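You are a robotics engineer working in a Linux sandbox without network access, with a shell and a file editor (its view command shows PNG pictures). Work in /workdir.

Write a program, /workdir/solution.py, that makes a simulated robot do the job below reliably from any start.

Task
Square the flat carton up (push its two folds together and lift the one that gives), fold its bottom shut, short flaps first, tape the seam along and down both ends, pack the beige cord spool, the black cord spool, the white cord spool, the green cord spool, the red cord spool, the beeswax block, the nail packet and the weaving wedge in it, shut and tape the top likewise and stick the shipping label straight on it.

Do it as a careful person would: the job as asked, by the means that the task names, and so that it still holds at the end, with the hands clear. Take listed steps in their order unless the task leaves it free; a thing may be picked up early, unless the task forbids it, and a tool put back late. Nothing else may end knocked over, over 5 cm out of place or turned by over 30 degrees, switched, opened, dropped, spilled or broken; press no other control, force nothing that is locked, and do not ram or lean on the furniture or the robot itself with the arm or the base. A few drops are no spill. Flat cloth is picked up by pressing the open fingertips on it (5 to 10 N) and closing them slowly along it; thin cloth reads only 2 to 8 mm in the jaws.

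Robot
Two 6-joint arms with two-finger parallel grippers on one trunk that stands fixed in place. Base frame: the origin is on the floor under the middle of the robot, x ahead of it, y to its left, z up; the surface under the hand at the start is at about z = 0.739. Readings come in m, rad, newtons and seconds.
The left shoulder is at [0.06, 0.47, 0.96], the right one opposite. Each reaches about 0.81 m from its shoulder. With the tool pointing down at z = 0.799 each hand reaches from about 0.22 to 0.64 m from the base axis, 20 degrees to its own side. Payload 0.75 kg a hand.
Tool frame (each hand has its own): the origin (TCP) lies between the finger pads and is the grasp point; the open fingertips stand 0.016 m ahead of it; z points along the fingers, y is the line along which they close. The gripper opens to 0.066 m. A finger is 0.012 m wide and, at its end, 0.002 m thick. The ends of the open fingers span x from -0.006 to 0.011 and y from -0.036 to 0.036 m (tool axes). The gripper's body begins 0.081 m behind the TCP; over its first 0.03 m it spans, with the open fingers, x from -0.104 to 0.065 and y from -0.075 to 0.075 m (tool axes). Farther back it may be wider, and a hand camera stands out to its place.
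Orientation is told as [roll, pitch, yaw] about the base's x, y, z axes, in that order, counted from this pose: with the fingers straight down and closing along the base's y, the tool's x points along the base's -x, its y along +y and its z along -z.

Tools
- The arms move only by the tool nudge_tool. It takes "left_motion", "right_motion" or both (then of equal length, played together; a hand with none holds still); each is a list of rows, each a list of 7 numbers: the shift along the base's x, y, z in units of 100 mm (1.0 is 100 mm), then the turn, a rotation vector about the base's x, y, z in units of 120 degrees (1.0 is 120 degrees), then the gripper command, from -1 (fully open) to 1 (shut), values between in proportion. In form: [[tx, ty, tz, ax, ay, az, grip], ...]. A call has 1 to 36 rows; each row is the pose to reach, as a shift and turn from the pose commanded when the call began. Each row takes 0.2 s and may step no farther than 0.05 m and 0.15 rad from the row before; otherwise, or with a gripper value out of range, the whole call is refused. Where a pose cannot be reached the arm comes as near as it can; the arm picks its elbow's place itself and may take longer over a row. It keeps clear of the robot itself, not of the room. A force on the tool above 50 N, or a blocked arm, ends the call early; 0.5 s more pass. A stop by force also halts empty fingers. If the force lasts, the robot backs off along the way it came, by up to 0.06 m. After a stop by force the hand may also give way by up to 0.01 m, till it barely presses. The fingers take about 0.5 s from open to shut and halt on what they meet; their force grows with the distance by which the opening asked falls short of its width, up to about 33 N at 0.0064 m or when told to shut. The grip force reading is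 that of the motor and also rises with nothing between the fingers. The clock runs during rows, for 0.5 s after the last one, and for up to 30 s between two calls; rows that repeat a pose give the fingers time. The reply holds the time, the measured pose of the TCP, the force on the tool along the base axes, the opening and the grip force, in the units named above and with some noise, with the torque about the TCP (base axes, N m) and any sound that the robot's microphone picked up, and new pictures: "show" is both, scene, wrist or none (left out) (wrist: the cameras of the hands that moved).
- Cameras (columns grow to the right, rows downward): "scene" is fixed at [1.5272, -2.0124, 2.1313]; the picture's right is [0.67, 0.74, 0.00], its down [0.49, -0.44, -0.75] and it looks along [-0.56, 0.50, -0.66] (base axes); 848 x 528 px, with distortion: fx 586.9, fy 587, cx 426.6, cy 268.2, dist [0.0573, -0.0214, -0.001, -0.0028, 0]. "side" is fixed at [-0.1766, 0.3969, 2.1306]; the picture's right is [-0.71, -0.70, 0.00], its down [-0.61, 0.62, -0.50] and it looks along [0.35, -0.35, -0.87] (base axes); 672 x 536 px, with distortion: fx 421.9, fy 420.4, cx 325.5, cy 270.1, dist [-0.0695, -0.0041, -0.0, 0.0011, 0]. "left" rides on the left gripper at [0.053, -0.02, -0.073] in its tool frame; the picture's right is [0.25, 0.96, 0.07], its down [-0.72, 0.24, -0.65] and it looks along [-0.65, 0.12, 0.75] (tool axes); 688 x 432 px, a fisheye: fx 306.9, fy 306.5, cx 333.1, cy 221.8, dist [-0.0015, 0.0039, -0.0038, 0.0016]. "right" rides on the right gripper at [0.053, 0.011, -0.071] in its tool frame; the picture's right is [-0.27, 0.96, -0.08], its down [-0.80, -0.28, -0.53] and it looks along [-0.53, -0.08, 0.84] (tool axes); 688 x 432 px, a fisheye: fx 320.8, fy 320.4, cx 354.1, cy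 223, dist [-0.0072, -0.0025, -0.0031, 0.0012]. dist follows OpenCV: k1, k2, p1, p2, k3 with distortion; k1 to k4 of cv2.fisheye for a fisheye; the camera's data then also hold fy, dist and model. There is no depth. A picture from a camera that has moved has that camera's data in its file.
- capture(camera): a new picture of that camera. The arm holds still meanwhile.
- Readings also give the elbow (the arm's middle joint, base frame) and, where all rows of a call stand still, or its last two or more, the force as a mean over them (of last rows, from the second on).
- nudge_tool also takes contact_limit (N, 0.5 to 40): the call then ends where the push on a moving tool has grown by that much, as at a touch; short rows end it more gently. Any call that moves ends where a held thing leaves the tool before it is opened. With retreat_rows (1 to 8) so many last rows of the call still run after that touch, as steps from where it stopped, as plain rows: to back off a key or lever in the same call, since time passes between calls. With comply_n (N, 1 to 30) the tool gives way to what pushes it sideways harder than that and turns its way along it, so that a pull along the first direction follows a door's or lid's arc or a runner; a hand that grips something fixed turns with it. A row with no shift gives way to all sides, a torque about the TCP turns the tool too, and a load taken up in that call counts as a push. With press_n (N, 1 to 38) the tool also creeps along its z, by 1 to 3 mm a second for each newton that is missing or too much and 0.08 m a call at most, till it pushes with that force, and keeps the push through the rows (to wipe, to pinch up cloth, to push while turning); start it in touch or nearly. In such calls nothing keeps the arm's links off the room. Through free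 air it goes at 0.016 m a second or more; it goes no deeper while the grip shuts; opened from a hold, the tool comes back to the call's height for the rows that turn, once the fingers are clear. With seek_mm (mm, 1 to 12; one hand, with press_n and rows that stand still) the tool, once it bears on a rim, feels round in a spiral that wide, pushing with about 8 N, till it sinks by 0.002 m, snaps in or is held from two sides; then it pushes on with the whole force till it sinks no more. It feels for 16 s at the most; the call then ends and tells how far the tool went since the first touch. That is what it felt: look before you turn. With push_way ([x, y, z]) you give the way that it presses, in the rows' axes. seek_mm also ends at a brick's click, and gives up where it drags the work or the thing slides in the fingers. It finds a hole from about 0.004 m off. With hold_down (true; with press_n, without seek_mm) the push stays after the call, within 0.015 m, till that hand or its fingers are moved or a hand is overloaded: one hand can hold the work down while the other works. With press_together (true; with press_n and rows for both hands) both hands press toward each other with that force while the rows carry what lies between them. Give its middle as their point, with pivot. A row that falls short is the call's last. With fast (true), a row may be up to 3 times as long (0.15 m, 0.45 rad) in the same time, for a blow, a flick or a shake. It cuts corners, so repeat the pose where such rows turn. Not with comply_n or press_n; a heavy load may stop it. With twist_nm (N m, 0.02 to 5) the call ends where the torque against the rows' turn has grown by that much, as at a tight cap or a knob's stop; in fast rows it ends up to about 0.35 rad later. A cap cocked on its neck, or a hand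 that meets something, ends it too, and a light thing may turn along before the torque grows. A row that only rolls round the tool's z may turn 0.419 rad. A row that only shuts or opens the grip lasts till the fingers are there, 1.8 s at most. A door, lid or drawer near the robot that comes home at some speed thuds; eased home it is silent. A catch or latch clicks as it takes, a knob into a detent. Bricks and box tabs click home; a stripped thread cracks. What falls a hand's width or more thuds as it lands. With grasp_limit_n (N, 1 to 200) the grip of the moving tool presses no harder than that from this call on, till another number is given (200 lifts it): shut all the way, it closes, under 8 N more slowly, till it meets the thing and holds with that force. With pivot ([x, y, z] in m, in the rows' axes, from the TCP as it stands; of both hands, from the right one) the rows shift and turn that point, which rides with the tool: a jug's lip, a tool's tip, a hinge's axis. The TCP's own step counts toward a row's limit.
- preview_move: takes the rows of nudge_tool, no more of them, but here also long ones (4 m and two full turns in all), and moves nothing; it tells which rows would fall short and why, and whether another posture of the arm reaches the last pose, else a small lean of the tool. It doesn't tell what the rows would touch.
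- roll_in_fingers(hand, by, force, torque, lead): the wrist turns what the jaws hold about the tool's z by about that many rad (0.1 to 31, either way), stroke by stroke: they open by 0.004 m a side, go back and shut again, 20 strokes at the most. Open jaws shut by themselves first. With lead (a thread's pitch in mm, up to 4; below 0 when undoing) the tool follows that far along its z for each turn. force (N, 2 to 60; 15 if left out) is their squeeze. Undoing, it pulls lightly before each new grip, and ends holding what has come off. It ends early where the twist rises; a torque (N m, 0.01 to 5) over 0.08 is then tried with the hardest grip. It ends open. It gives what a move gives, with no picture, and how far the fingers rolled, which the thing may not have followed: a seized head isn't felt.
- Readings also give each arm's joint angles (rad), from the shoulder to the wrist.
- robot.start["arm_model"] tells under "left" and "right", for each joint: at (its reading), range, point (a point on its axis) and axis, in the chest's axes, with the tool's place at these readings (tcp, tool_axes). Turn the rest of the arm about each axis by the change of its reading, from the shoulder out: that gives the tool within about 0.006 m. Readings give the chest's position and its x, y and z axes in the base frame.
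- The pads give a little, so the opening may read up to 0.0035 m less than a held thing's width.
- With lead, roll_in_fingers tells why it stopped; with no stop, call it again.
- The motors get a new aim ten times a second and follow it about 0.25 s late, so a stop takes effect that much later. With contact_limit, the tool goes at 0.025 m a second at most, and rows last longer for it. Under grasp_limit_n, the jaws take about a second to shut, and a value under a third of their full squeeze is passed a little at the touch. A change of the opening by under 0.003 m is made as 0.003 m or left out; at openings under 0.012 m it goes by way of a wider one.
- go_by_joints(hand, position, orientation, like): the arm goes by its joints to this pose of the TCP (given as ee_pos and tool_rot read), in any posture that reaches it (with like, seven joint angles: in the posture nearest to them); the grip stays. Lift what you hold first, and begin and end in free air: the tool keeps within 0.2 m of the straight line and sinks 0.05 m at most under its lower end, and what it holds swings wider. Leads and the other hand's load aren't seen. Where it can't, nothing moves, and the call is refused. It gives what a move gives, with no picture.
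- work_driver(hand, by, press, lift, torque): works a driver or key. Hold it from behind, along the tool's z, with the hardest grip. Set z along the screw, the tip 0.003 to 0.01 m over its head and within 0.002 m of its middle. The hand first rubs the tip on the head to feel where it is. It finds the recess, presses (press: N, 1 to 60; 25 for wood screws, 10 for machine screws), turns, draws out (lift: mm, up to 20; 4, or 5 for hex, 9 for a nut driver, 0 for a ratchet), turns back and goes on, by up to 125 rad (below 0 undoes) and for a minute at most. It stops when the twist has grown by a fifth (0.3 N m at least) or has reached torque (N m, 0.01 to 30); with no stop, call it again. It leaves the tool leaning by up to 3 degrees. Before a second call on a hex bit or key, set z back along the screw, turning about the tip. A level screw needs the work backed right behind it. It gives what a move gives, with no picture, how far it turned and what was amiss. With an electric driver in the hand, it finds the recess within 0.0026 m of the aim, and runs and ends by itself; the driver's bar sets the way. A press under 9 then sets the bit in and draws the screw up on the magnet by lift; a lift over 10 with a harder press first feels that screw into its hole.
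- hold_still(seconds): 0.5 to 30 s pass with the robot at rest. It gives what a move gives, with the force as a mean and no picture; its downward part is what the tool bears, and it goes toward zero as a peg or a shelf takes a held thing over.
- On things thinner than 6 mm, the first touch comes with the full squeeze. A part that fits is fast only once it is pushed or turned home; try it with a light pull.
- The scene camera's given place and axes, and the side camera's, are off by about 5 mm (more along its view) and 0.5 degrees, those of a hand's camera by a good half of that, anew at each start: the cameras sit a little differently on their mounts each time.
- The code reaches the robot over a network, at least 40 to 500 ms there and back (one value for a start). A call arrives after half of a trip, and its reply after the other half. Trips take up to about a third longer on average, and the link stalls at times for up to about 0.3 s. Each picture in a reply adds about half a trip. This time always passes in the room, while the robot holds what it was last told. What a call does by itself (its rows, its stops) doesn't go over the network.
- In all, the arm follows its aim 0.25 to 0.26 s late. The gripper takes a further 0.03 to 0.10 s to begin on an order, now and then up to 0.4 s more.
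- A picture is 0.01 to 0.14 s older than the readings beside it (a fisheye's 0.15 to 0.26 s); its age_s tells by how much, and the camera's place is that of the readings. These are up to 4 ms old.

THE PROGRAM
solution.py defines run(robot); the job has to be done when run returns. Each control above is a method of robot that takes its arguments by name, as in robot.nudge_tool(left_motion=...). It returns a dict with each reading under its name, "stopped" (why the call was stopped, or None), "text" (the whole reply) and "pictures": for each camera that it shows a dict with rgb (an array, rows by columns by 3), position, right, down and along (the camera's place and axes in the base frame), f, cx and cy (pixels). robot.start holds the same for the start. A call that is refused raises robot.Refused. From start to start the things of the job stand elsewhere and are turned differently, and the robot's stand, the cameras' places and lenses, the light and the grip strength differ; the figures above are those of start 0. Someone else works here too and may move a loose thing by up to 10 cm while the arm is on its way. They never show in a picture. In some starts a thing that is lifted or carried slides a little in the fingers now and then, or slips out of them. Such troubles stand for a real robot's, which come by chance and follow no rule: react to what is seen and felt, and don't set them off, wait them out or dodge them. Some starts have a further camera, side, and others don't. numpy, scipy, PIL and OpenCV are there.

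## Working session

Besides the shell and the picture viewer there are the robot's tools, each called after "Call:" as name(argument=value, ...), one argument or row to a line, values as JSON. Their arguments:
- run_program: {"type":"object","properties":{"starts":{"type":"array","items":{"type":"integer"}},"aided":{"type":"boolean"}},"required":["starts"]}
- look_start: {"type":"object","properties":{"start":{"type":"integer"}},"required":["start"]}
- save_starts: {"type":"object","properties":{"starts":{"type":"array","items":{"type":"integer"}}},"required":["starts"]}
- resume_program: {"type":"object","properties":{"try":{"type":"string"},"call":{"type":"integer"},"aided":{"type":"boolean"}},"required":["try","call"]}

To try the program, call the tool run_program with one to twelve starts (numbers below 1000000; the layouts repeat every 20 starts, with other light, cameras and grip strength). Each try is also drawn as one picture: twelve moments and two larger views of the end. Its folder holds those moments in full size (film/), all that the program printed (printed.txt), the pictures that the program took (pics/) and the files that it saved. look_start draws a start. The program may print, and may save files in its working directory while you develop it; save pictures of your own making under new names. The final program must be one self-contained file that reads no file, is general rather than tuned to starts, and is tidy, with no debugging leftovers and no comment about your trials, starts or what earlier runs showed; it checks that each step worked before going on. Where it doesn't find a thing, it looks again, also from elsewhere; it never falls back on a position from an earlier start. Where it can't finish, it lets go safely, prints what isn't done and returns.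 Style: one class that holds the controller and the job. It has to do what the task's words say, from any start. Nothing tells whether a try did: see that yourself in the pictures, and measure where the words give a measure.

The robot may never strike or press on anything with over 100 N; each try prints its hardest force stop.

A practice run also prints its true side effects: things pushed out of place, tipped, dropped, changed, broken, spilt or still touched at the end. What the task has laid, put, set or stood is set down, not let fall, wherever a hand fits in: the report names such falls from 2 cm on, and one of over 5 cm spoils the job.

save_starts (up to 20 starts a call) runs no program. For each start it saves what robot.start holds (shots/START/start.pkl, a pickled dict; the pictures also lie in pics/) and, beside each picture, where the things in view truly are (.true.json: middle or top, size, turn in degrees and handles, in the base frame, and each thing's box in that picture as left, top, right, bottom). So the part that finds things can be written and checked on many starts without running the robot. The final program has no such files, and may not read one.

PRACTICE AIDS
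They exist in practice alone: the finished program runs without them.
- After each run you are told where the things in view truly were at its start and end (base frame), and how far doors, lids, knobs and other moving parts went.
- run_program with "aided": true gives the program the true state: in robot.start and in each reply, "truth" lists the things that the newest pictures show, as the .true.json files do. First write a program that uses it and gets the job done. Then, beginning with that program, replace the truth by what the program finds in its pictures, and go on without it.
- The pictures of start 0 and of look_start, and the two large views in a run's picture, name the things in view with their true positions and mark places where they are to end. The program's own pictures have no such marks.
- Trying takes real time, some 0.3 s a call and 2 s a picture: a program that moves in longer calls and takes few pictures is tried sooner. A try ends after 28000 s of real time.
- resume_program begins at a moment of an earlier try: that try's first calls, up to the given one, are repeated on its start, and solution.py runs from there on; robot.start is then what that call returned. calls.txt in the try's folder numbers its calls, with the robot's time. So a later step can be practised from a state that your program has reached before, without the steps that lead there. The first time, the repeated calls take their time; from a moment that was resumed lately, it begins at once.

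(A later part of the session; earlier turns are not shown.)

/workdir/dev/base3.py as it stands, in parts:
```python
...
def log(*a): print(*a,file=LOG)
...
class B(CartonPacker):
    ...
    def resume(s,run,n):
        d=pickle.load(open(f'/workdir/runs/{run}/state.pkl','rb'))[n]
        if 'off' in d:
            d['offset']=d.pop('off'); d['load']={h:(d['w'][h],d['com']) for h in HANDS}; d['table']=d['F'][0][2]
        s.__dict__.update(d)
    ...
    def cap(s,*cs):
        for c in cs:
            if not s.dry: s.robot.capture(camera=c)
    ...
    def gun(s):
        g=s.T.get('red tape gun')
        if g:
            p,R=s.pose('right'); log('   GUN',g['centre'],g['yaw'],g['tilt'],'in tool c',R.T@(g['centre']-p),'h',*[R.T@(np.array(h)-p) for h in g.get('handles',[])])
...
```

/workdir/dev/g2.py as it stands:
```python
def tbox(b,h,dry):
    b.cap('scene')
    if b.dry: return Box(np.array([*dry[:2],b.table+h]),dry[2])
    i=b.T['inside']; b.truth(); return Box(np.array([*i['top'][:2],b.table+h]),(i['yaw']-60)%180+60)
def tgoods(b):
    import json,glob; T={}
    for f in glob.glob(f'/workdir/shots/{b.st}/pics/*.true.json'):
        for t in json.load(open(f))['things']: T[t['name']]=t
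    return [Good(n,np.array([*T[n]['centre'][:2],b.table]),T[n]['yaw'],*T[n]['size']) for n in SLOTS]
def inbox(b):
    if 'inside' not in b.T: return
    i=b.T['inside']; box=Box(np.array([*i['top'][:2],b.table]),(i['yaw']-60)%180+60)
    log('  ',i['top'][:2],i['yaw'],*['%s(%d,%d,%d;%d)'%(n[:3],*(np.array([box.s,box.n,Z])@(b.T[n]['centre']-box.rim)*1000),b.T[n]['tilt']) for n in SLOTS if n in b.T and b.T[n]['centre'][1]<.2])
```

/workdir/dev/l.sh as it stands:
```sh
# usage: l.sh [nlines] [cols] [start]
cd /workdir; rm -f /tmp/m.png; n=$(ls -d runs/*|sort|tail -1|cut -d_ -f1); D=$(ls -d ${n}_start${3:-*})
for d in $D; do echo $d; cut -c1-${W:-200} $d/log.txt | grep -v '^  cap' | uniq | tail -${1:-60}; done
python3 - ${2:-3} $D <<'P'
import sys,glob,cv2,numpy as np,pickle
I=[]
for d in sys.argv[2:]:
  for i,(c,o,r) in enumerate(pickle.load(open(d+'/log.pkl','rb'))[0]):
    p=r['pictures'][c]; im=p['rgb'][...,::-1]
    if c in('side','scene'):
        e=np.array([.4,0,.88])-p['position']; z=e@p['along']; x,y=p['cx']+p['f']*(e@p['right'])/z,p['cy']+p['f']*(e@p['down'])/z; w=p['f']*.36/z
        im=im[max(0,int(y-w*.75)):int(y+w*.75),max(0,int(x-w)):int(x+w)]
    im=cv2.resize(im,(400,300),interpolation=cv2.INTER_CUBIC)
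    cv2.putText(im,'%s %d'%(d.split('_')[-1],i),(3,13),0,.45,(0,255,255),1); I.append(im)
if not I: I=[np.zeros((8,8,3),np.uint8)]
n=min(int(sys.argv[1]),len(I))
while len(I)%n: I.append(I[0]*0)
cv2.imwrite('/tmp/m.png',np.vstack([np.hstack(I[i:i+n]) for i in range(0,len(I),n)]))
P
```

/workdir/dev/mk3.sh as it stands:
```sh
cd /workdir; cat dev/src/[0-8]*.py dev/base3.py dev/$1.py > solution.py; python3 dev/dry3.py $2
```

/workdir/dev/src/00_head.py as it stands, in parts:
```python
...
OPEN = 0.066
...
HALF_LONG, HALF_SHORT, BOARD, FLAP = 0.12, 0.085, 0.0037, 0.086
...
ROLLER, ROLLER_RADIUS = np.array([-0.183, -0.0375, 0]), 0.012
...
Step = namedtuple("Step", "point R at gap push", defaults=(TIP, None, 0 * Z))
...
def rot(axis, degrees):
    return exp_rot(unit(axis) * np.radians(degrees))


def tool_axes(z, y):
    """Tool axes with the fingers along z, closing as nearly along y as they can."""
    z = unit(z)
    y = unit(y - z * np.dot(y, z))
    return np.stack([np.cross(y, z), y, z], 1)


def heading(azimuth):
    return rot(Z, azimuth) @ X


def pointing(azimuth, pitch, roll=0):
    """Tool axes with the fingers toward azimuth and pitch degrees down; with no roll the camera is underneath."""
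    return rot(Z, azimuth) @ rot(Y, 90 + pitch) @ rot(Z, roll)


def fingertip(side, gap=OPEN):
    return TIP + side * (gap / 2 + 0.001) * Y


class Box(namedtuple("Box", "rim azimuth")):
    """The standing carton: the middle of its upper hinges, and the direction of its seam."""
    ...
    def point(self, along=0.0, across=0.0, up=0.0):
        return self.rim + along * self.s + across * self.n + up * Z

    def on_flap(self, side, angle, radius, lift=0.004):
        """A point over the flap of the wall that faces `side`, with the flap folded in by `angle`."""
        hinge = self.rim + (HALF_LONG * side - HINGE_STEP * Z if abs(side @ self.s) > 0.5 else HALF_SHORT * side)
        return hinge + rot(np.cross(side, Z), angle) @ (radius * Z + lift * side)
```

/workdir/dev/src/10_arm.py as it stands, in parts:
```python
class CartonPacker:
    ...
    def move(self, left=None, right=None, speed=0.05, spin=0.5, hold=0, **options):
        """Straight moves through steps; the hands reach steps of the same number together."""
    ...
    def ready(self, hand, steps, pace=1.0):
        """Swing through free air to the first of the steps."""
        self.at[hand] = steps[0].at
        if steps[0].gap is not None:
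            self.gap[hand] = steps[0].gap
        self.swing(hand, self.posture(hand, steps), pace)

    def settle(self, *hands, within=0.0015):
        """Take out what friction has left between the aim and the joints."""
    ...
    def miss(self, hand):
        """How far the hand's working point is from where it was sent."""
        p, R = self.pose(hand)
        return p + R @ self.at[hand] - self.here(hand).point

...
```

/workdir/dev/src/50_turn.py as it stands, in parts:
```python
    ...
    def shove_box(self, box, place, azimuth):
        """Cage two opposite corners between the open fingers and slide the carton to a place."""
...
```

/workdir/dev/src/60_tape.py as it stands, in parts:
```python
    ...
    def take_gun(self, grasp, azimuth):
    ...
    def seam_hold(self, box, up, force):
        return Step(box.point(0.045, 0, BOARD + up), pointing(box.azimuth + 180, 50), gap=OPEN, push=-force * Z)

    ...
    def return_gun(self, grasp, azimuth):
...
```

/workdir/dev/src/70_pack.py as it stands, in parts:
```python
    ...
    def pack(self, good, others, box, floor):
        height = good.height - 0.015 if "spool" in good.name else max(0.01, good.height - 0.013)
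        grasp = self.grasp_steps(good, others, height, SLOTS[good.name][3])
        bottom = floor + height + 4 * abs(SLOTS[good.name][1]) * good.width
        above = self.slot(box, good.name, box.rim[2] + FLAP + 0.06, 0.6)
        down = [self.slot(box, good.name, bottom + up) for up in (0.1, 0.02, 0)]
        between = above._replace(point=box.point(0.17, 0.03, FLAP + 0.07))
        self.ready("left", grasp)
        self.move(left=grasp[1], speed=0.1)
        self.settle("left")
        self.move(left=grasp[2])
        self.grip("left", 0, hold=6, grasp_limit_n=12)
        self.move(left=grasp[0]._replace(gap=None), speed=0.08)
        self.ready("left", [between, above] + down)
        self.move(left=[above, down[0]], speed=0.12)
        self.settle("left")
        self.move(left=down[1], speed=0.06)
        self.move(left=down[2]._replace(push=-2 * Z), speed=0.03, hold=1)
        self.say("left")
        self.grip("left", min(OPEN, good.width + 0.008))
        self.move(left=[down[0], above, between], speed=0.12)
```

Call:
run_program(
  starts=[0,3,11],
  aided=true,
)

```text
start 0: the program ran to its end; ended at 345 s after 134 calls; force stops 0; side effects: none; picture: runs/058_start0/film.png
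truly, at the start (base frame, m): flat carton middle [0.435, 0.1, 0.741], turned -93.0 degrees; beige cord spool middle [0.423, 0.411, 0.761], turned -72.0 degrees; flat carton inside top [0.39, 0.102, 0.828], turned -93.0 degrees; black cord spool middle [0.318, 0.325, 0.761], turned -52.0 degrees; white cord spool middle [0.34, 0.416, 0.761], turned 34.0 degrees; green cord spool middle [0.618, 0.433, 0.761], turned 58.0 degrees; red cord spool middle [0.554, 0.403, 0.761], turned 98.0 degrees; beeswax block middle [0.501, 0.32, 0.751], turned -81.0 degrees; nail packet middle [0.411, 0.338, 0.755], turned -13.0 degrees; weaving wedge middle [0.619, 0.325, 0.749], turned -83.0 degrees; shipping label middle [0.565, -0.292, 0.814], turned -93.0 degrees; flat carton back bottom flap middle [0.332, -0.065, 0.751], turned to 0.0 degrees (shut 90.0, open 0.0); flat carton front bottom flap middle [0.341, 0.105, 0.741], turned to 0.0 degrees (shut 90.0, open 0.0); flat carton left bottom flap middle [0.347, 0.14, 0.748], turned to 0.0 degrees (shut 90.0, open 0.0); flat carton back wall middle [0.426, -0.07, 0.751], turned to 178.0 degrees (shut 90.0, open 0.0); flat carton left wall middle [0.436, 0.135, 0.748], turned to 2.0 degrees (shut 90.0, open 0.0)
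truly, at the end (base frame, m): flat carton middle [0.435, 0.1, 0.741], turned -93.0 degrees; beige cord spool middle [0.425, 0.41, 0.761], turned -73.0 degrees; flat carton inside top [0.39, 0.102, 0.828], turned -93.0 degrees; black cord spool middle [0.321, 0.323, 0.761], turned -51.0 degrees; white cord spool middle [0.339, 0.422, 0.761], turned 34.0 degrees; green cord spool middle [0.617, 0.438, 0.761], turned 61.0 degrees; red cord spool middle [0.556, 0.404, 0.761], turned 98.0 degrees; beeswax block middle [0.501, 0.32, 0.751], turned -81.0 degrees; nail packet middle [0.411, 0.338, 0.755], turned -13.0 degrees; weaving wedge middle [0.619, 0.325, 0.749], turned -83.0 degrees; shipping label middle [0.565, -0.292, 0.814], turned -93.0 degrees; flat carton back bottom flap middle [0.332, -0.065, 0.751], turned to 0.0 degrees (shut 90.0, open 0.0); flat carton front bottom flap middle [0.341, 0.105, 0.741], turned to 0.0 degrees (shut 90.0, open 0.0); flat carton left bottom flap middle [0.347, 0.14, 0.748], turned to 0.0 degrees (shut 90.0, open 0.0); flat carton back wall middle [0.426, -0.07, 0.751], turned to 178.0 degrees (shut 90.0, open 0.0); flat carton left wall middle [0.436, 0.135, 0.748], turned to 2.0 degrees (shut 90.0, open 0.0)
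truly, parts that move: flat carton back bottom flap turns from 90 (shut) to 0 (open) degrees: 0 at the start, 0 to 0 on the way, 0 at the end; flat carton front bottom flap turns from 90 (shut) to 0 (open) degrees: 0 at the start, 0 to 0 on the way, 0 at the end; flat carton left bottom flap turns from 90 (shut) to 0 (open) degrees: 0 at the start, 0 to 0 on the way, 0 at the end; flat carton back wall turns from 90 (shut) to 0 (open) degrees: 178 at the start, 178 to 178 on the way, 178 at the end; flat carton left wall turns from 90 (shut) to 0 (open) degrees: 2 at the start, 2 to 2 on the way, 2 at the end; flat carton left top flap turns from 90 (shut) to 0 (open) degrees: 0 at the start, 0 to 0 on the way, 0 at the end

start 3: the program ran to its end; ended at 293 s after 136 calls; force stops 0; side effects: none; picture: runs/058_start3/film.png
truly, at the start (base frame, m): flat carton middle [0.458, 0.104, 0.744], turned -97.0 degrees; beige cord spool middle [0.557, 0.399, 0.763], turned -100.0 degrees; flat carton inside top [0.414, 0.11, 0.831], turned -97.0 degrees; black cord spool middle [0.459, 0.385, 0.763], turned -62.0 degrees; white cord spool middle [0.329, 0.388, 0.763], turned 26.0 degrees; green cord spool middle [0.421, 0.277, 0.763], turned 36.0 degrees; red cord spool middle [0.537, 0.479, 0.763], turned 126.0 degrees; beeswax block middle [0.622, 0.322, 0.754], turned 97.0 degrees; nail packet middle [0.423, 0.511, 0.758], turned 27.0 degrees; weaving wedge middle [0.517, 0.281, 0.753], turned 91.0 degrees; shipping label middle [0.635, -0.277, 0.818], turned -101.0 degrees; flat carton back bottom flap middle [0.343, -0.052, 0.754], turned to 0.0 degrees (shut 90.0, open 0.0); flat carton front bottom flap middle [0.365, 0.116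, 0.744], turned to 0.0 degrees (shut 90.0, open 0.0); flat carton left bottom flap middle [0.373, 0.15, 0.751], turned to 0.0 degrees (shut 90.0, open 0.0); flat carton back wall middle [0.436, -0.064, 0.754], turned to 178.0 degrees (shut 90.0, open 0.0); flat carton left wall middle [0.462, 0.139, 0.751], turned to 2.0 degrees (shut 90.0, open 0.0)
truly, at the end (base frame, m): flat carton middle [0.458, 0.104, 0.744], turned -97.0 degrees; beige cord spool middle [0.627, 0.45, 0.763], turned -102.0 degrees; flat carton inside top [0.414, 0.11, 0.831], turned -97.0 degrees; black cord spool middle [0.458, 0.378, 0.763], turned -62.0 degrees; white cord spool middle [0.327, 0.381, 0.763], turned 28.0 degrees; green cord spool middle [0.42, 0.278, 0.763], turned 35.0 degrees; red cord spool middle [0.538, 0.473, 0.763], turned 125.0 degrees; beeswax block middle [0.622, 0.322, 0.754], turned 97.0 degrees; nail packet middle [0.423, 0.511, 0.758], turned 27.0 degrees; weaving wedge middle [0.517, 0.281, 0.753], turned 91.0 degrees; shipping label middle [0.635, -0.277, 0.818], turned -101.0 degrees; flat carton back bottom flap middle [0.343, -0.052, 0.754], turned to 0.0 degrees (shut 90.0, open 0.0); flat carton front bottom flap middle [0.365, 0.116, 0.744], turned to 0.0 degrees (shut 90.0, open 0.0); flat carton left bottom flap middle [0.373, 0.15, 0.751], turned to 0.0 degrees (shut 90.0, open 0.0); flat carton back wall middle [0.436, -0.064, 0.754], turned to 178.0 degrees (shut 90.0, open 0.0); flat carton left wall middle [0.462, 0.139, 0.751], turned to 2.0 degrees (shut 90.0, open 0.0)
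truly, parts that move: flat carton back bottom flap turns from 90 (shut) to 0 (open) degrees: 0 at the start, 0 to 0 on the way, 0 at the end; flat carton front bottom flap turns from 90 (shut) to 0 (open) degrees: 0 at the start, 0 to 0 on the way, 0 at the end; flat carton left bottom flap turns from 90 (shut) to 0 (open) degrees: 0 at the start, 0 to 0 on the way, 0 at the end; flat carton back wall turns from 90 (shut) to 0 (open) degrees: 178 at the start, 178 to 178 on the way, 178 at the end; flat carton left wall turns from 90 (shut) to 0 (open) degrees: 2 at the start, 2 to 2 on the way, 2 at the end; flat carton left top flap turns from 90 (shut) to 0 (open) degrees: 0 at the start, 0 to 0 on the way, 0 at the end

start 11: the program ran to its end; ended at 285 s after 136 calls; force stops 0; side effects: none; picture: runs/058_start11/film.png
truly, at the start (base frame, m): flat carton middle [0.445, 0.098, 0.739], turned -89.0 degrees; beige cord spool middle [0.322, 0.342, 0.757], turned -84.0 degrees; flat carton inside top [0.401, 0.097, 0.825], turned -89.0 degrees; black cord spool middle [0.421, 0.413, 0.757], turned -47.0 degrees; white cord spool middle [0.498, 0.418, 0.757], turned -9.0 degrees; green cord spool middle [0.325, 0.413, 0.757], turned 54.0 degrees; red cord spool middle [0.406, 0.348, 0.757], turned 126.0 degrees; beeswax block middle [0.502, 0.314, 0.749], turned -100.0 degrees; nail packet middle [0.628, 0.395, 0.752], turned -69.0 degrees; weaving wedge middle [0.604, 0.262, 0.747], turned -107.0 degrees; shipping label middle [0.603, -0.284, 0.812], turned -89.0 degrees; flat carton front bottom flap middle [0.351, 0.096, 0.739], turned to 0.0 degrees (shut 90.0, open 0.0); flat carton back bottom flap middle [0.355,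 -0.074, 0.748], turned to 0.0 degrees (shut 90.0, open 0.0); flat carton left bottom flap middle [0.355, 0.131, 0.746], turned to 0.0 degrees (shut 90.0, open 0.0); flat carton back wall middle [0.449, -0.072, 0.748], turned to 178.0 degrees (shut 90.0, open 0.0); flat carton left wall middle [0.444, 0.133, 0.746], turned to 2.0 degrees (shut 90.0, open 0.0)
truly, at the end (base frame, m): flat carton middle [0.445, 0.098, 0.739], turned -89.0 degrees; beige cord spool middle [0.327, 0.346, 0.757], turned -84.0 degrees; flat carton inside top [0.401, 0.097, 0.825], turned -89.0 degrees; black cord spool middle [0.46, 0.485, 0.757], turned -48.0 degrees; white cord spool middle [0.498, 0.429, 0.757], turned -11.0 degrees; green cord spool middle [0.322, 0.415, 0.757], turned 54.0 degrees; red cord spool middle [0.41, 0.352, 0.757], turned 126.0 degrees; beeswax block middle [0.502, 0.314, 0.749], turned -100.0 degrees; nail packet middle [0.628, 0.395, 0.752], turned -69.0 degrees; weaving wedge middle [0.604, 0.262, 0.747], turned -107.0 degrees; shipping label middle [0.603, -0.284, 0.812], turned -89.0 degrees; flat carton front bottom flap middle [0.351, 0.096, 0.739], turned to 0.0 degrees (shut 90.0, open 0.0); flat carton back bottom flap middle [0.355, -0.074, 0.748], turned to 0.0 degrees (shut 90.0, open 0.0); flat carton left bottom flap middle [0.355, 0.131, 0.746], turned to 0.0 degrees (shut 90.0, open 0.0); flat carton left wall middle [0.444, 0.133, 0.746], turned to 2.0 degrees (shut 90.0, open 0.0); flat carton back wall middle [0.449, -0.072, 0.748], turned to 178.0 degrees (shut 90.0, open 0.0)
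truly, parts that move: flat carton front bottom flap turns from 90 (shut) to 0 (open) degrees: 0 at the start, 0 to 0 on the way, 0 at the end; flat carton back bottom flap turns from 90 (shut) to 0 (open) degrees: 0 at the start, 0 to 0 on the way, 0 at the end; flat carton left bottom flap turns from 90 (shut) to 0 (open) degrees: 0 at the start, 0 to 0 on the way, 0 at the end; flat carton back wall turns from 90 (shut) to 0 (open) degrees: 178 at the start, 178 to 178 on the way, 178 at the end; flat carton left wall turns from 90 (shut) to 0 (open) degrees: 2 at the start, 2 to 2 on the way, 2 at the end; flat carton left top flap turns from 90 (shut) to 0 (open) degrees: 0 at the start, 0 to 0 on the way, 0 at the end
```

```bash
cd /workdir && sh dev/l.sh 50 2
```

```text
runs/058_start0
hop [0. 0. 0.]
12 0.015 bei [2. 0. 1.] [ 2.  0. -0.] w52 [ 6  0 14] 0 | [ 6  1 14] 0 | [ 5  1 13] 0
12 0.015 bla [ 2. -2.  2.] [-1. -2. -0.] w54 [ 6  1 15] 0 | [ 6  0 14] 1 | [ 4  0 14] 1
12 0.015 whi [-0.  2.  0.] [ 1.  1. -2.] w52 [ 2  0 13] 0 | [ 2  0 13] 0 | [ 2  1 13] 0
   TEXT #33: stopped in row 7 (left hand): the held thing left the tool; the commanded pose is now the measured one
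12 0.015 green cord spool stopped in row 7 (left hand): the held thing left the tool; the commanded pose is now the measured one (array([ 2,  0, 12]), 0)
[ 0.004 -0.001  0.005] [ 0.001 -0.001  0.002]
12 0.015 red [-2.  0. -1.] [-1.  0. -1.] w52 [ 2  0 12] 0 | [ 1  1 13] 0 | [ 2  0 12] 0
30 0.015 bei [2. 1. 1.] [1. 1. 1.] w52 [ 6  1 15] 0 | [ 6  0 14] 0 | [ 6  1 15] 0
30 0.015 bla [ 1. -3.  1.] [ 1. -1.  1.] w54 [ 7  0 15] 0 | [ 7  0 14] 0 | [ 8  0 15] 0
30 0.015 whi [0. 2. 1.] [2. 2. 1.] w52 [ 1  0 17] 0 | [ 1  1 16] 0 | [ 1  1 16] 0
30 0.015 gre [-1.  1. -1.] [-1.  0. -1.] w52 [ 0  1 14] 0 | [ 0  0 14] 1 | [ 0  1 14] 0
30 0.015 red [-0. -0. -1.] [-1. -0. -2.] w52 [ 2  0 13] 0 | [ 1  1 13] 0 | [ 2  0 13] 0
20 0.026 bei [-0.  1. -0.] [-1.  1. -1.] w52 [0 0 4] 0 | [0 2 3] 0 | [0 1 4] 0
20 0.026 bla [ 0. -2.  1.] [-0. -2.  1.] w54 [1 1 6] 0 | [0 0 5] 1 | [1 0 5] 1
20 0.026 whi [2. 0. 1.] [2. 0. 1.] w52 [5 0 5] 0 | [6 0 5] 0 | [6 1 4] 0
20 0.026 gre [ 2.  0. -2.] [-1.  1. -2.] w52 [5 1 1] 0 | [5 1 2] 1 | [5 1 2] 0
20 0.026 red [-0.  1. -0.] [-0.  1. -1.] w54 [2 0 3] 0 | [2 0 2] 1 | [3 1 3] 0
END 134
runs/058_start11
hop [-0.  0.  0.]
12 0.015 bei [2. 0. 2.] [4. 0. 1.] w50 [ 6  0 12] 0 | [ 6  1 11] 0 | [ 6  0 11] 0
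12 0.015 bla [ 2. -1. -1.] [ 0. -1. -1.] w50 [ 3  1 11] 0 | [ 3  0 10] 0 | [ 3  0 10] 0
12 0.015 whi [ 1.  3. -1.] [ 1.  3. -1.] w51 [1 2 8] 0 | [1 4 8] 0 | [1 2 9] 0
12 0.015 gre [ 1. -0.  0.] [ 3.  1. -2.] w50 [ 5  3 11] 0 | [ 4  3 10] 0 | [ 5  2 11] 0
12 0.015 red [ 1. -1.  1.] [-1. -0. -1.] w50 [ 3  0 10] 0 | [ 3  0 10] 0 | [3 0 9] 0
30 0.015 bei [ 3. -1. -1.] [ 1. -0.  0.] w50 [ 5  0 12] 0 | [ 5  1 10] 0 | [ 4  0 11] 0
30 0.015 bla [-1. -2.  0.] [-2. -2. -1.] w0 [-64   5  47] 0 | [-15   7 137] 0 | [-15   6 133] 0
30 0.015 whi [ 2.  1. -0.] [ 1.  1. -1.] w51 [3 3 9] 0 | [ 3  3 10] 1 | [ 3  3 10] 0
30 0.015 gre [ 1. -1.  1.] [ 0. -0. -0.] w49 [ 2 -1 12] 0 | [ 2  0 11] 1 | [ 2 -1 12] 0
30 0.015 red [2. 0. 4.] [3. 1. 2.] w50 [ 3  0 13] 0 | [ 2  0 12] 0 | [ 4  0 13] 0
20 0.026 bei [ 1. -2. -0.] [ 1. -2. -1.] w50 [-2  1  1] 0 | [-3  1  1] 0 | [-3  0  0] 0
20 0.026 bla [-0.  0.  2.] [-0.  1. -1.] w50 [0 4 1] 0 | [-1  4  0] 1 | [-1  4  1] 0
20 0.026 whi [ 0. -1. -1.] [-0. -1. -2.] w51 [ 6  2 -1] 0 | [ 6  3 -1] 1 | [6 3 0] 0
20 0.026 gre [ 1. -0.  1.] [-1.  0. -0.] w51 [7 2 0] 0 | [ 7  2 -1] 0 | [ 7  2 -1] 0
20 0.026 red [2. 1. 1.] [ 1. -0.  1.] w51 [4 2 0] 0 | [4 2 0] 0 | [3 1 0] 0
END 136
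runs/058_start3
hop [0. 0. 0.]
12 0.015 bei [-0. -0. -1.] [-1.  1. -1.] w0 [-71  26  52] 0 | [-24  22 140] 0 | [-21  26 141] 0
12 0.015 bla [-1.  2. -1.] [-1.  1. -1.] w52 [ 3 -3 13] 0 | [ 3 -4 14] 1 | [ 3 -4 13] 1
12 0.015 whi [ 1. -1.  0.] [ 1. -1.  0.] w52 [ 2 -2 11] 0 | [ 2 -4 12] 0 | [ 2 -2 14] 0
12 0.015 gre [-1. -1. -2.] [-1. -2. -2.] w54 [ 2 -1 10] 0 | [ 2 -2 11] 0 | [ 2 -2 11] 0
12 0.015 red [-0.  3. -0.] [-0.  2. -1.] w54 [ 0 -2 11] 0 | [ 0 -3 12] 0 | [ 0 -3 11] 0
30 0.015 bei [-1. -2. -2.] [-3. -1. -3.] w51 [ 2  0 11] 0 | [ 2 -1 12] 0 | [ 2  0 11] 0
30 0.015 bla [1. 1. 1.] [-0.  1. -0.] w51 [ 3 -3 12] 0 | [ 4 -4 14] 0 | [ 3 -4 13] 0
30 0.015 whi [ 1. -2.  1.] [ 1. -1. -0.] w52 [ 3 -3 11] 2 | [ 2 -3 11] 2 | [ 2 -3 11] 2
30 0.015 gre [-0. -1. -0.] [-1. -2. -1.] w53 [ 2 -1 11] 0 | [ 2 -2 11] 1 | [ 2 -2 12] 1
30 0.015 red [1. 0. 0.] [-0.  0. -1.] w53 [ 2  0 11] 0 | [ 2 -1 12] 0 | [ 3 -1 13] 0
20 0.026 bei [-0.  0. -1.] [ 1.  1. -1.] w52 [-3 -3  1] 1 | [-3 -3  1] 1 | [-3 -4  2] 1
20 0.026 bla [-0. -1.  0.] [-1. -1. -0.] w52 [-1 -3  3] 0 | [-1 -4  5] 0 | [ 0 -4  5] 0
20 0.026 whi [ 2. -0. -0.] [ 1. -0.  1.] w52 [ 5 -2  2] 0 | [ 6 -3  4] 0 | [ 6 -3  4] 0
20 0.026 gre [-0. -3.  0.] [-2. -2. -1.] w53 [ 5 -1  1] 0 | [ 5 -2  1] 0 | [ 5 -2  1] 0
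20 0.026 red [ 2.  1. -0.] [ 1.  1. -1.] w53 [ 3 -1  0] 0 | [ 4 -2  1] 1 | [ 3 -1  1] 1
END 136
```

```bash
cd /workdir; cat > dev/src/40_flaps.py <<'E'
    # ------------------------------------------------------------------ folding the flaps

    def fold_flaps(self, box):
        """Fold both short flaps together, hold them under the left hand, and press the long flaps over them."""
        s, n = box.s, box.n

        def plug(point):
            return Step(point, rot(s, 8) @ rot(n, -20) @ tool_axes(-Z, -s), fingertip(-1), OPEN)

        def backstop(point):
            return Step(point, rot(n, 33) @ tool_axes(-Z, s), fingertip(1), OPEN)

        def near(angle, force=0.0, up=0.0, back=0.0):
            R = pointing(box.azimuth - 55, np.interp(angle, [0, 45, 90], [8, 20, 32]))
            return Step(box.on_flap(-n, angle, FLAP) - 0.075 * s + up * Z, R, np.array([0.0125, 0, back - 0.007]), 0, -force * Z)

        def far(angle, force=0.0, up=0.0):
            R = pointing(box.azimuth - 120, np.interp(angle, [0, 45, 90], [28, 24, 32]))
            return Step(box.on_flap(n, angle, FLAP) + 0.035 * s + up * Z, R, np.array([0.0135, 0, -0.01]), 0,
                        -force * (Z + 0.3 * (angle < 45) * n))

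        angles = range(0, 101, 10)
        left = [plug(box.on_flap(s, 0, 0.15, 0.044)), plug(box.on_flap(s, 0, 0.07, 0.024))]
        left += [plug(box.on_flap(s, angle, 0.07)) for angle in angles] + [plug(box.point(0.016, 0.005, -0.032))]
        right = [backstop(box.on_flap(-s, 0, 0.15, 0.05)), backstop(box.on_flap(-s, 0, 0.06, 0.024))]
        right += [backstop(box.on_flap(-s, angle, np.interp(angle, [30, 90], [0.06, 0.052]))) for angle in angles]
        leave = [plug(box.point(*place)) for place in ((0.024, 0.008, -0.005), (0.032, 0.012, 0.055), (0.07, 0.03, 0.125))]
        self.ready("left", left + leave)
        self.ready("right", right)
        self.move(left=left[1], right=right[1], speed=0.1)
        self.move(left=left[2:], right=right[2:], speed=0.04); self.dbg()
        self.move(right=[backstop(box.point(-0.1, 0, 0.025)), backstop(box.point(-0.14, 0, 0.13))], speed=0.1)

        first = [near(0, up=0.04), near(0, up=0.008)] + [near(angle, 4) for angle in (0, 10, 20, 30, 42)]
        rest = [near(angle, 4) for angle in (50, 60, 70, 80, 86)] + [near(86, 8)]
        release = [near(angle) for angle in (80, 65, 55)] + [near(55, 0, 0.01, 0.04), near(55, 0, 0.06, 0.08)]
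        self.ready("right", first + rest + release)
        self.move(right=first[1:], speed=0.025); self.dbg()
        self.move(left=leave, speed=0.06); self.dbg()
        self.move(right=rest, speed=0.04); self.dbg()

        first = [far(0, up=0.04), far(0, up=0.008)] + [far(angle, 4) for angle in range(0, 51, 10)]
        rest = [far(angle, 5) for angle in (60, 70, 80)] + [far(angle, 1) for angle in (70, 60, 50, 45)] + [far(40, up=0.06)]
        self.ready("left", first + rest)
        self.move(left=first[1:], speed=0.04); self.dbg()
        self.move(right=release, speed=0.04); self.dbg()
        self.move(left=rest, speed=0.04); self.dbg()

E
cat >> dev/base3.py <<'E'
def _dbg(s):
    T=s.T; i=T.get('inside',{}); I=lambda v:(v*1000).round().astype(int)
    log('#%d L%d'%(s.n,sys._getframe(1).f_lineno),'l',I(s.miss('left')),'r',I(s.miss('right')),T.get('flat carton',{}).get('tilt'),i.get('top'),i.get('yaw'),' '.join(sorted('%s=%.0f'%(n[0]+n.split()[1][0].upper(),t['now']) for n,t in T.items() if 'now' in t and abs(t['now'])>.5 and abs(t['now']-90)>.6)))
B.dbg=_dbg
E
python3 - <<'E'
s=open('/workdir/dev/src/70_pack.py').read()
s=s.replace('        self.settle("left")\n','').replace('grasp_limit_n=12','grasp_limit_n=20 if "spool" in good.name else 12').replace('good.height - 0.015','good.height - 0.017')
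open('/workdir/dev/src/70_pack.py','w').write(s)
s=open('/workdir/dev/src/60_tape.py').read()
s+='''    def heard(self, sound):
        return self.reading["text"].partition("heard:")[2].partition("\\n")[0].count(sound)

    def tape(self, box, grasp, azimuth):
        def roller(*place, **push):
            return self.roller(box, *place, **push)

        def side(up, force=0.0, forward=0.0, across=0.06):
            return Step(box.point(0.03, across, BOARD + up), pointing(box.azimuth + 90, 45), gap=OPEN, push=forward * box.s - force * Z)

        wall, top = HALF_LONG + BOARD + ROLLER_RADIUS, ROLLER_RADIUS
        hold = [self.seam_hold(box, up, force) for up, force in ((0.1, 0), (0.04, 2), (0, 14))]
        change = [self.seam_hold(box, 0.03, 0), side(0.03), side(0, 16)]
        approach = [roller(-wall - 0.03, 0.05, 10), roller(-wall - 0.02, -0.045, 0)]
        first_wall = [roller(-wall, -0.045, 0, 8), roller(-wall, -0.004, 3, 8, -2), roller(-wall, top, 8, 2.5, -1)]
        first_part = [roller(-0.124, top + 0.002, 10), roller(-0.124, top, 10, 0, 7), roller(-0.05, top, 10, 1, 7)]
        second_part = [roller(0.04, top, 20, 1, 7), roller(0.12, top, 50, 1, 7)]
        corner = [roller(wall + 0.006, top, 56), roller(wall + 0.006, -0.012, 56)]
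        last_wall = [roller(wall, -0.012, 56, -11), roller(wall, -0.042, 56, -11, 1)]
        self.ready("left", hold + change)
        self.move(left=hold[1:]); self.dbg()
        self.take_gun(grasp, azimuth); self.cap('right'); self.gun()
        self.ready("right", approach + first_wall + first_part + second_part + corner + last_wall, 0.7)
        self.move(right=approach[1]); self.gun()
        self.move(right=first_wall + first_part, speed=0.025); self.dbg()
        self.move(left=change, speed=0.08)
        self.move(right=second_part + corner, speed=0.035); self.dbg()
        self.move(right=last_wall, left=side(0, 16, 5), speed=0.02, hold=2); self.dbg()
        for lean in range(46, 20, -5):
            self.move(right=roller(wall, -0.042, lean, -10), spin=0.2)
            if self.heard("snap"):
                break
        self.move(right=[roller(wall + 0.004, -0.042, 45), roller(wall + 0.03, -0.03, 45), roller(wall + 0.03, 0.06, 25)],
                  left=side(0, 8), speed=0.08); self.dbg()
        self.move(right=roller(0, 0.1, 10), left=[side(0.02), side(0.1, across=0.15)], speed=0.12); self.gun()
        self.return_gun(grasp, azimuth)

'''
open('/workdir/dev/src/60_tape.py','w').write(s)
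E
cat dev/g2.py - > dev/f16.py <<'E'
def exp(b):
    b.resume('055_start0',117); box=Box(np.array([.367,.051,b.table+.1047]),116)
    b.fold_flaps(box); box=tbox(b,.1047,(.367,.051,116))
    b.shove_box(box,(.39,-.05),175); box=tbox(b,.1047,(.39,-.05,176))
    b.tape(box,np.array([.324,-.429,b.table+.03])+.05*heading(6.5),6.5); b.cap('scene','side')
E
sh dev/mk3.sh f16
```

```text
dry END 163
```

```bash
cd /workdir && ls dev dev/src && wc -l dev/src/*
```

```text
dev:
base0.py
base1.py
base2.py
base3.py
cal1.pkl
cal1.py
cal2.py
cal3.py
calib.pkl
cam0.py
dry.py
dry3.py
e1.py
e10.py
e11.py
e12.py
e13.py
e14.py
e15.py
e16.py
e17.py
e18.py
e19.py
e2.py
e20.py
e21.py
e22.py
e23.py
e3.py
e4.py
e5.py
e6.py
e7.py
e8.py
e9.py
f1.py
f10.py
f11.py
f12.py
f13.py
f14.py
f15.py
f16.py
f2.py
f3.py
f4.py
f5.py
f6.py
f7.py
f8.py
f9.py
fm.sh
fr.py
g0.py
g1.py
g2.py
k.py
kin0.py
l.sh
layouts.py
mark_air.pkl
mark_down.pkl
mark_flap0.pkl
mark_gun.pkl
mark_held.pkl
mark_short0.pkl
mark_shut0.pkl
mark_sq90.pkl
mark_stand.pkl
mark_stand0.pkl
mark_stand11.pkl
mark_stand3.pkl
mark_tape1.pkl
mark_up0.pkl
mark_up11.pkl
mk.sh
mk3.sh
mont.py
off.py
old
sc.sh
slots.py
src
st.py
t1.py
t2.py
t3.py
t4.py
unwrap.py
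v.py

dev/src:
00_head.py
10_arm.py
40_flaps.py
50_turn.py
60_tape.py
70_pack.py
  111 dev/src/00_head.py
  195 dev/src/10_arm.py
   48 dev/src/40_flaps.py
   43 dev/src/50_turn.py
   77 dev/src/60_tape.py
   56 dev/src/70_pack.py
  530 total
```

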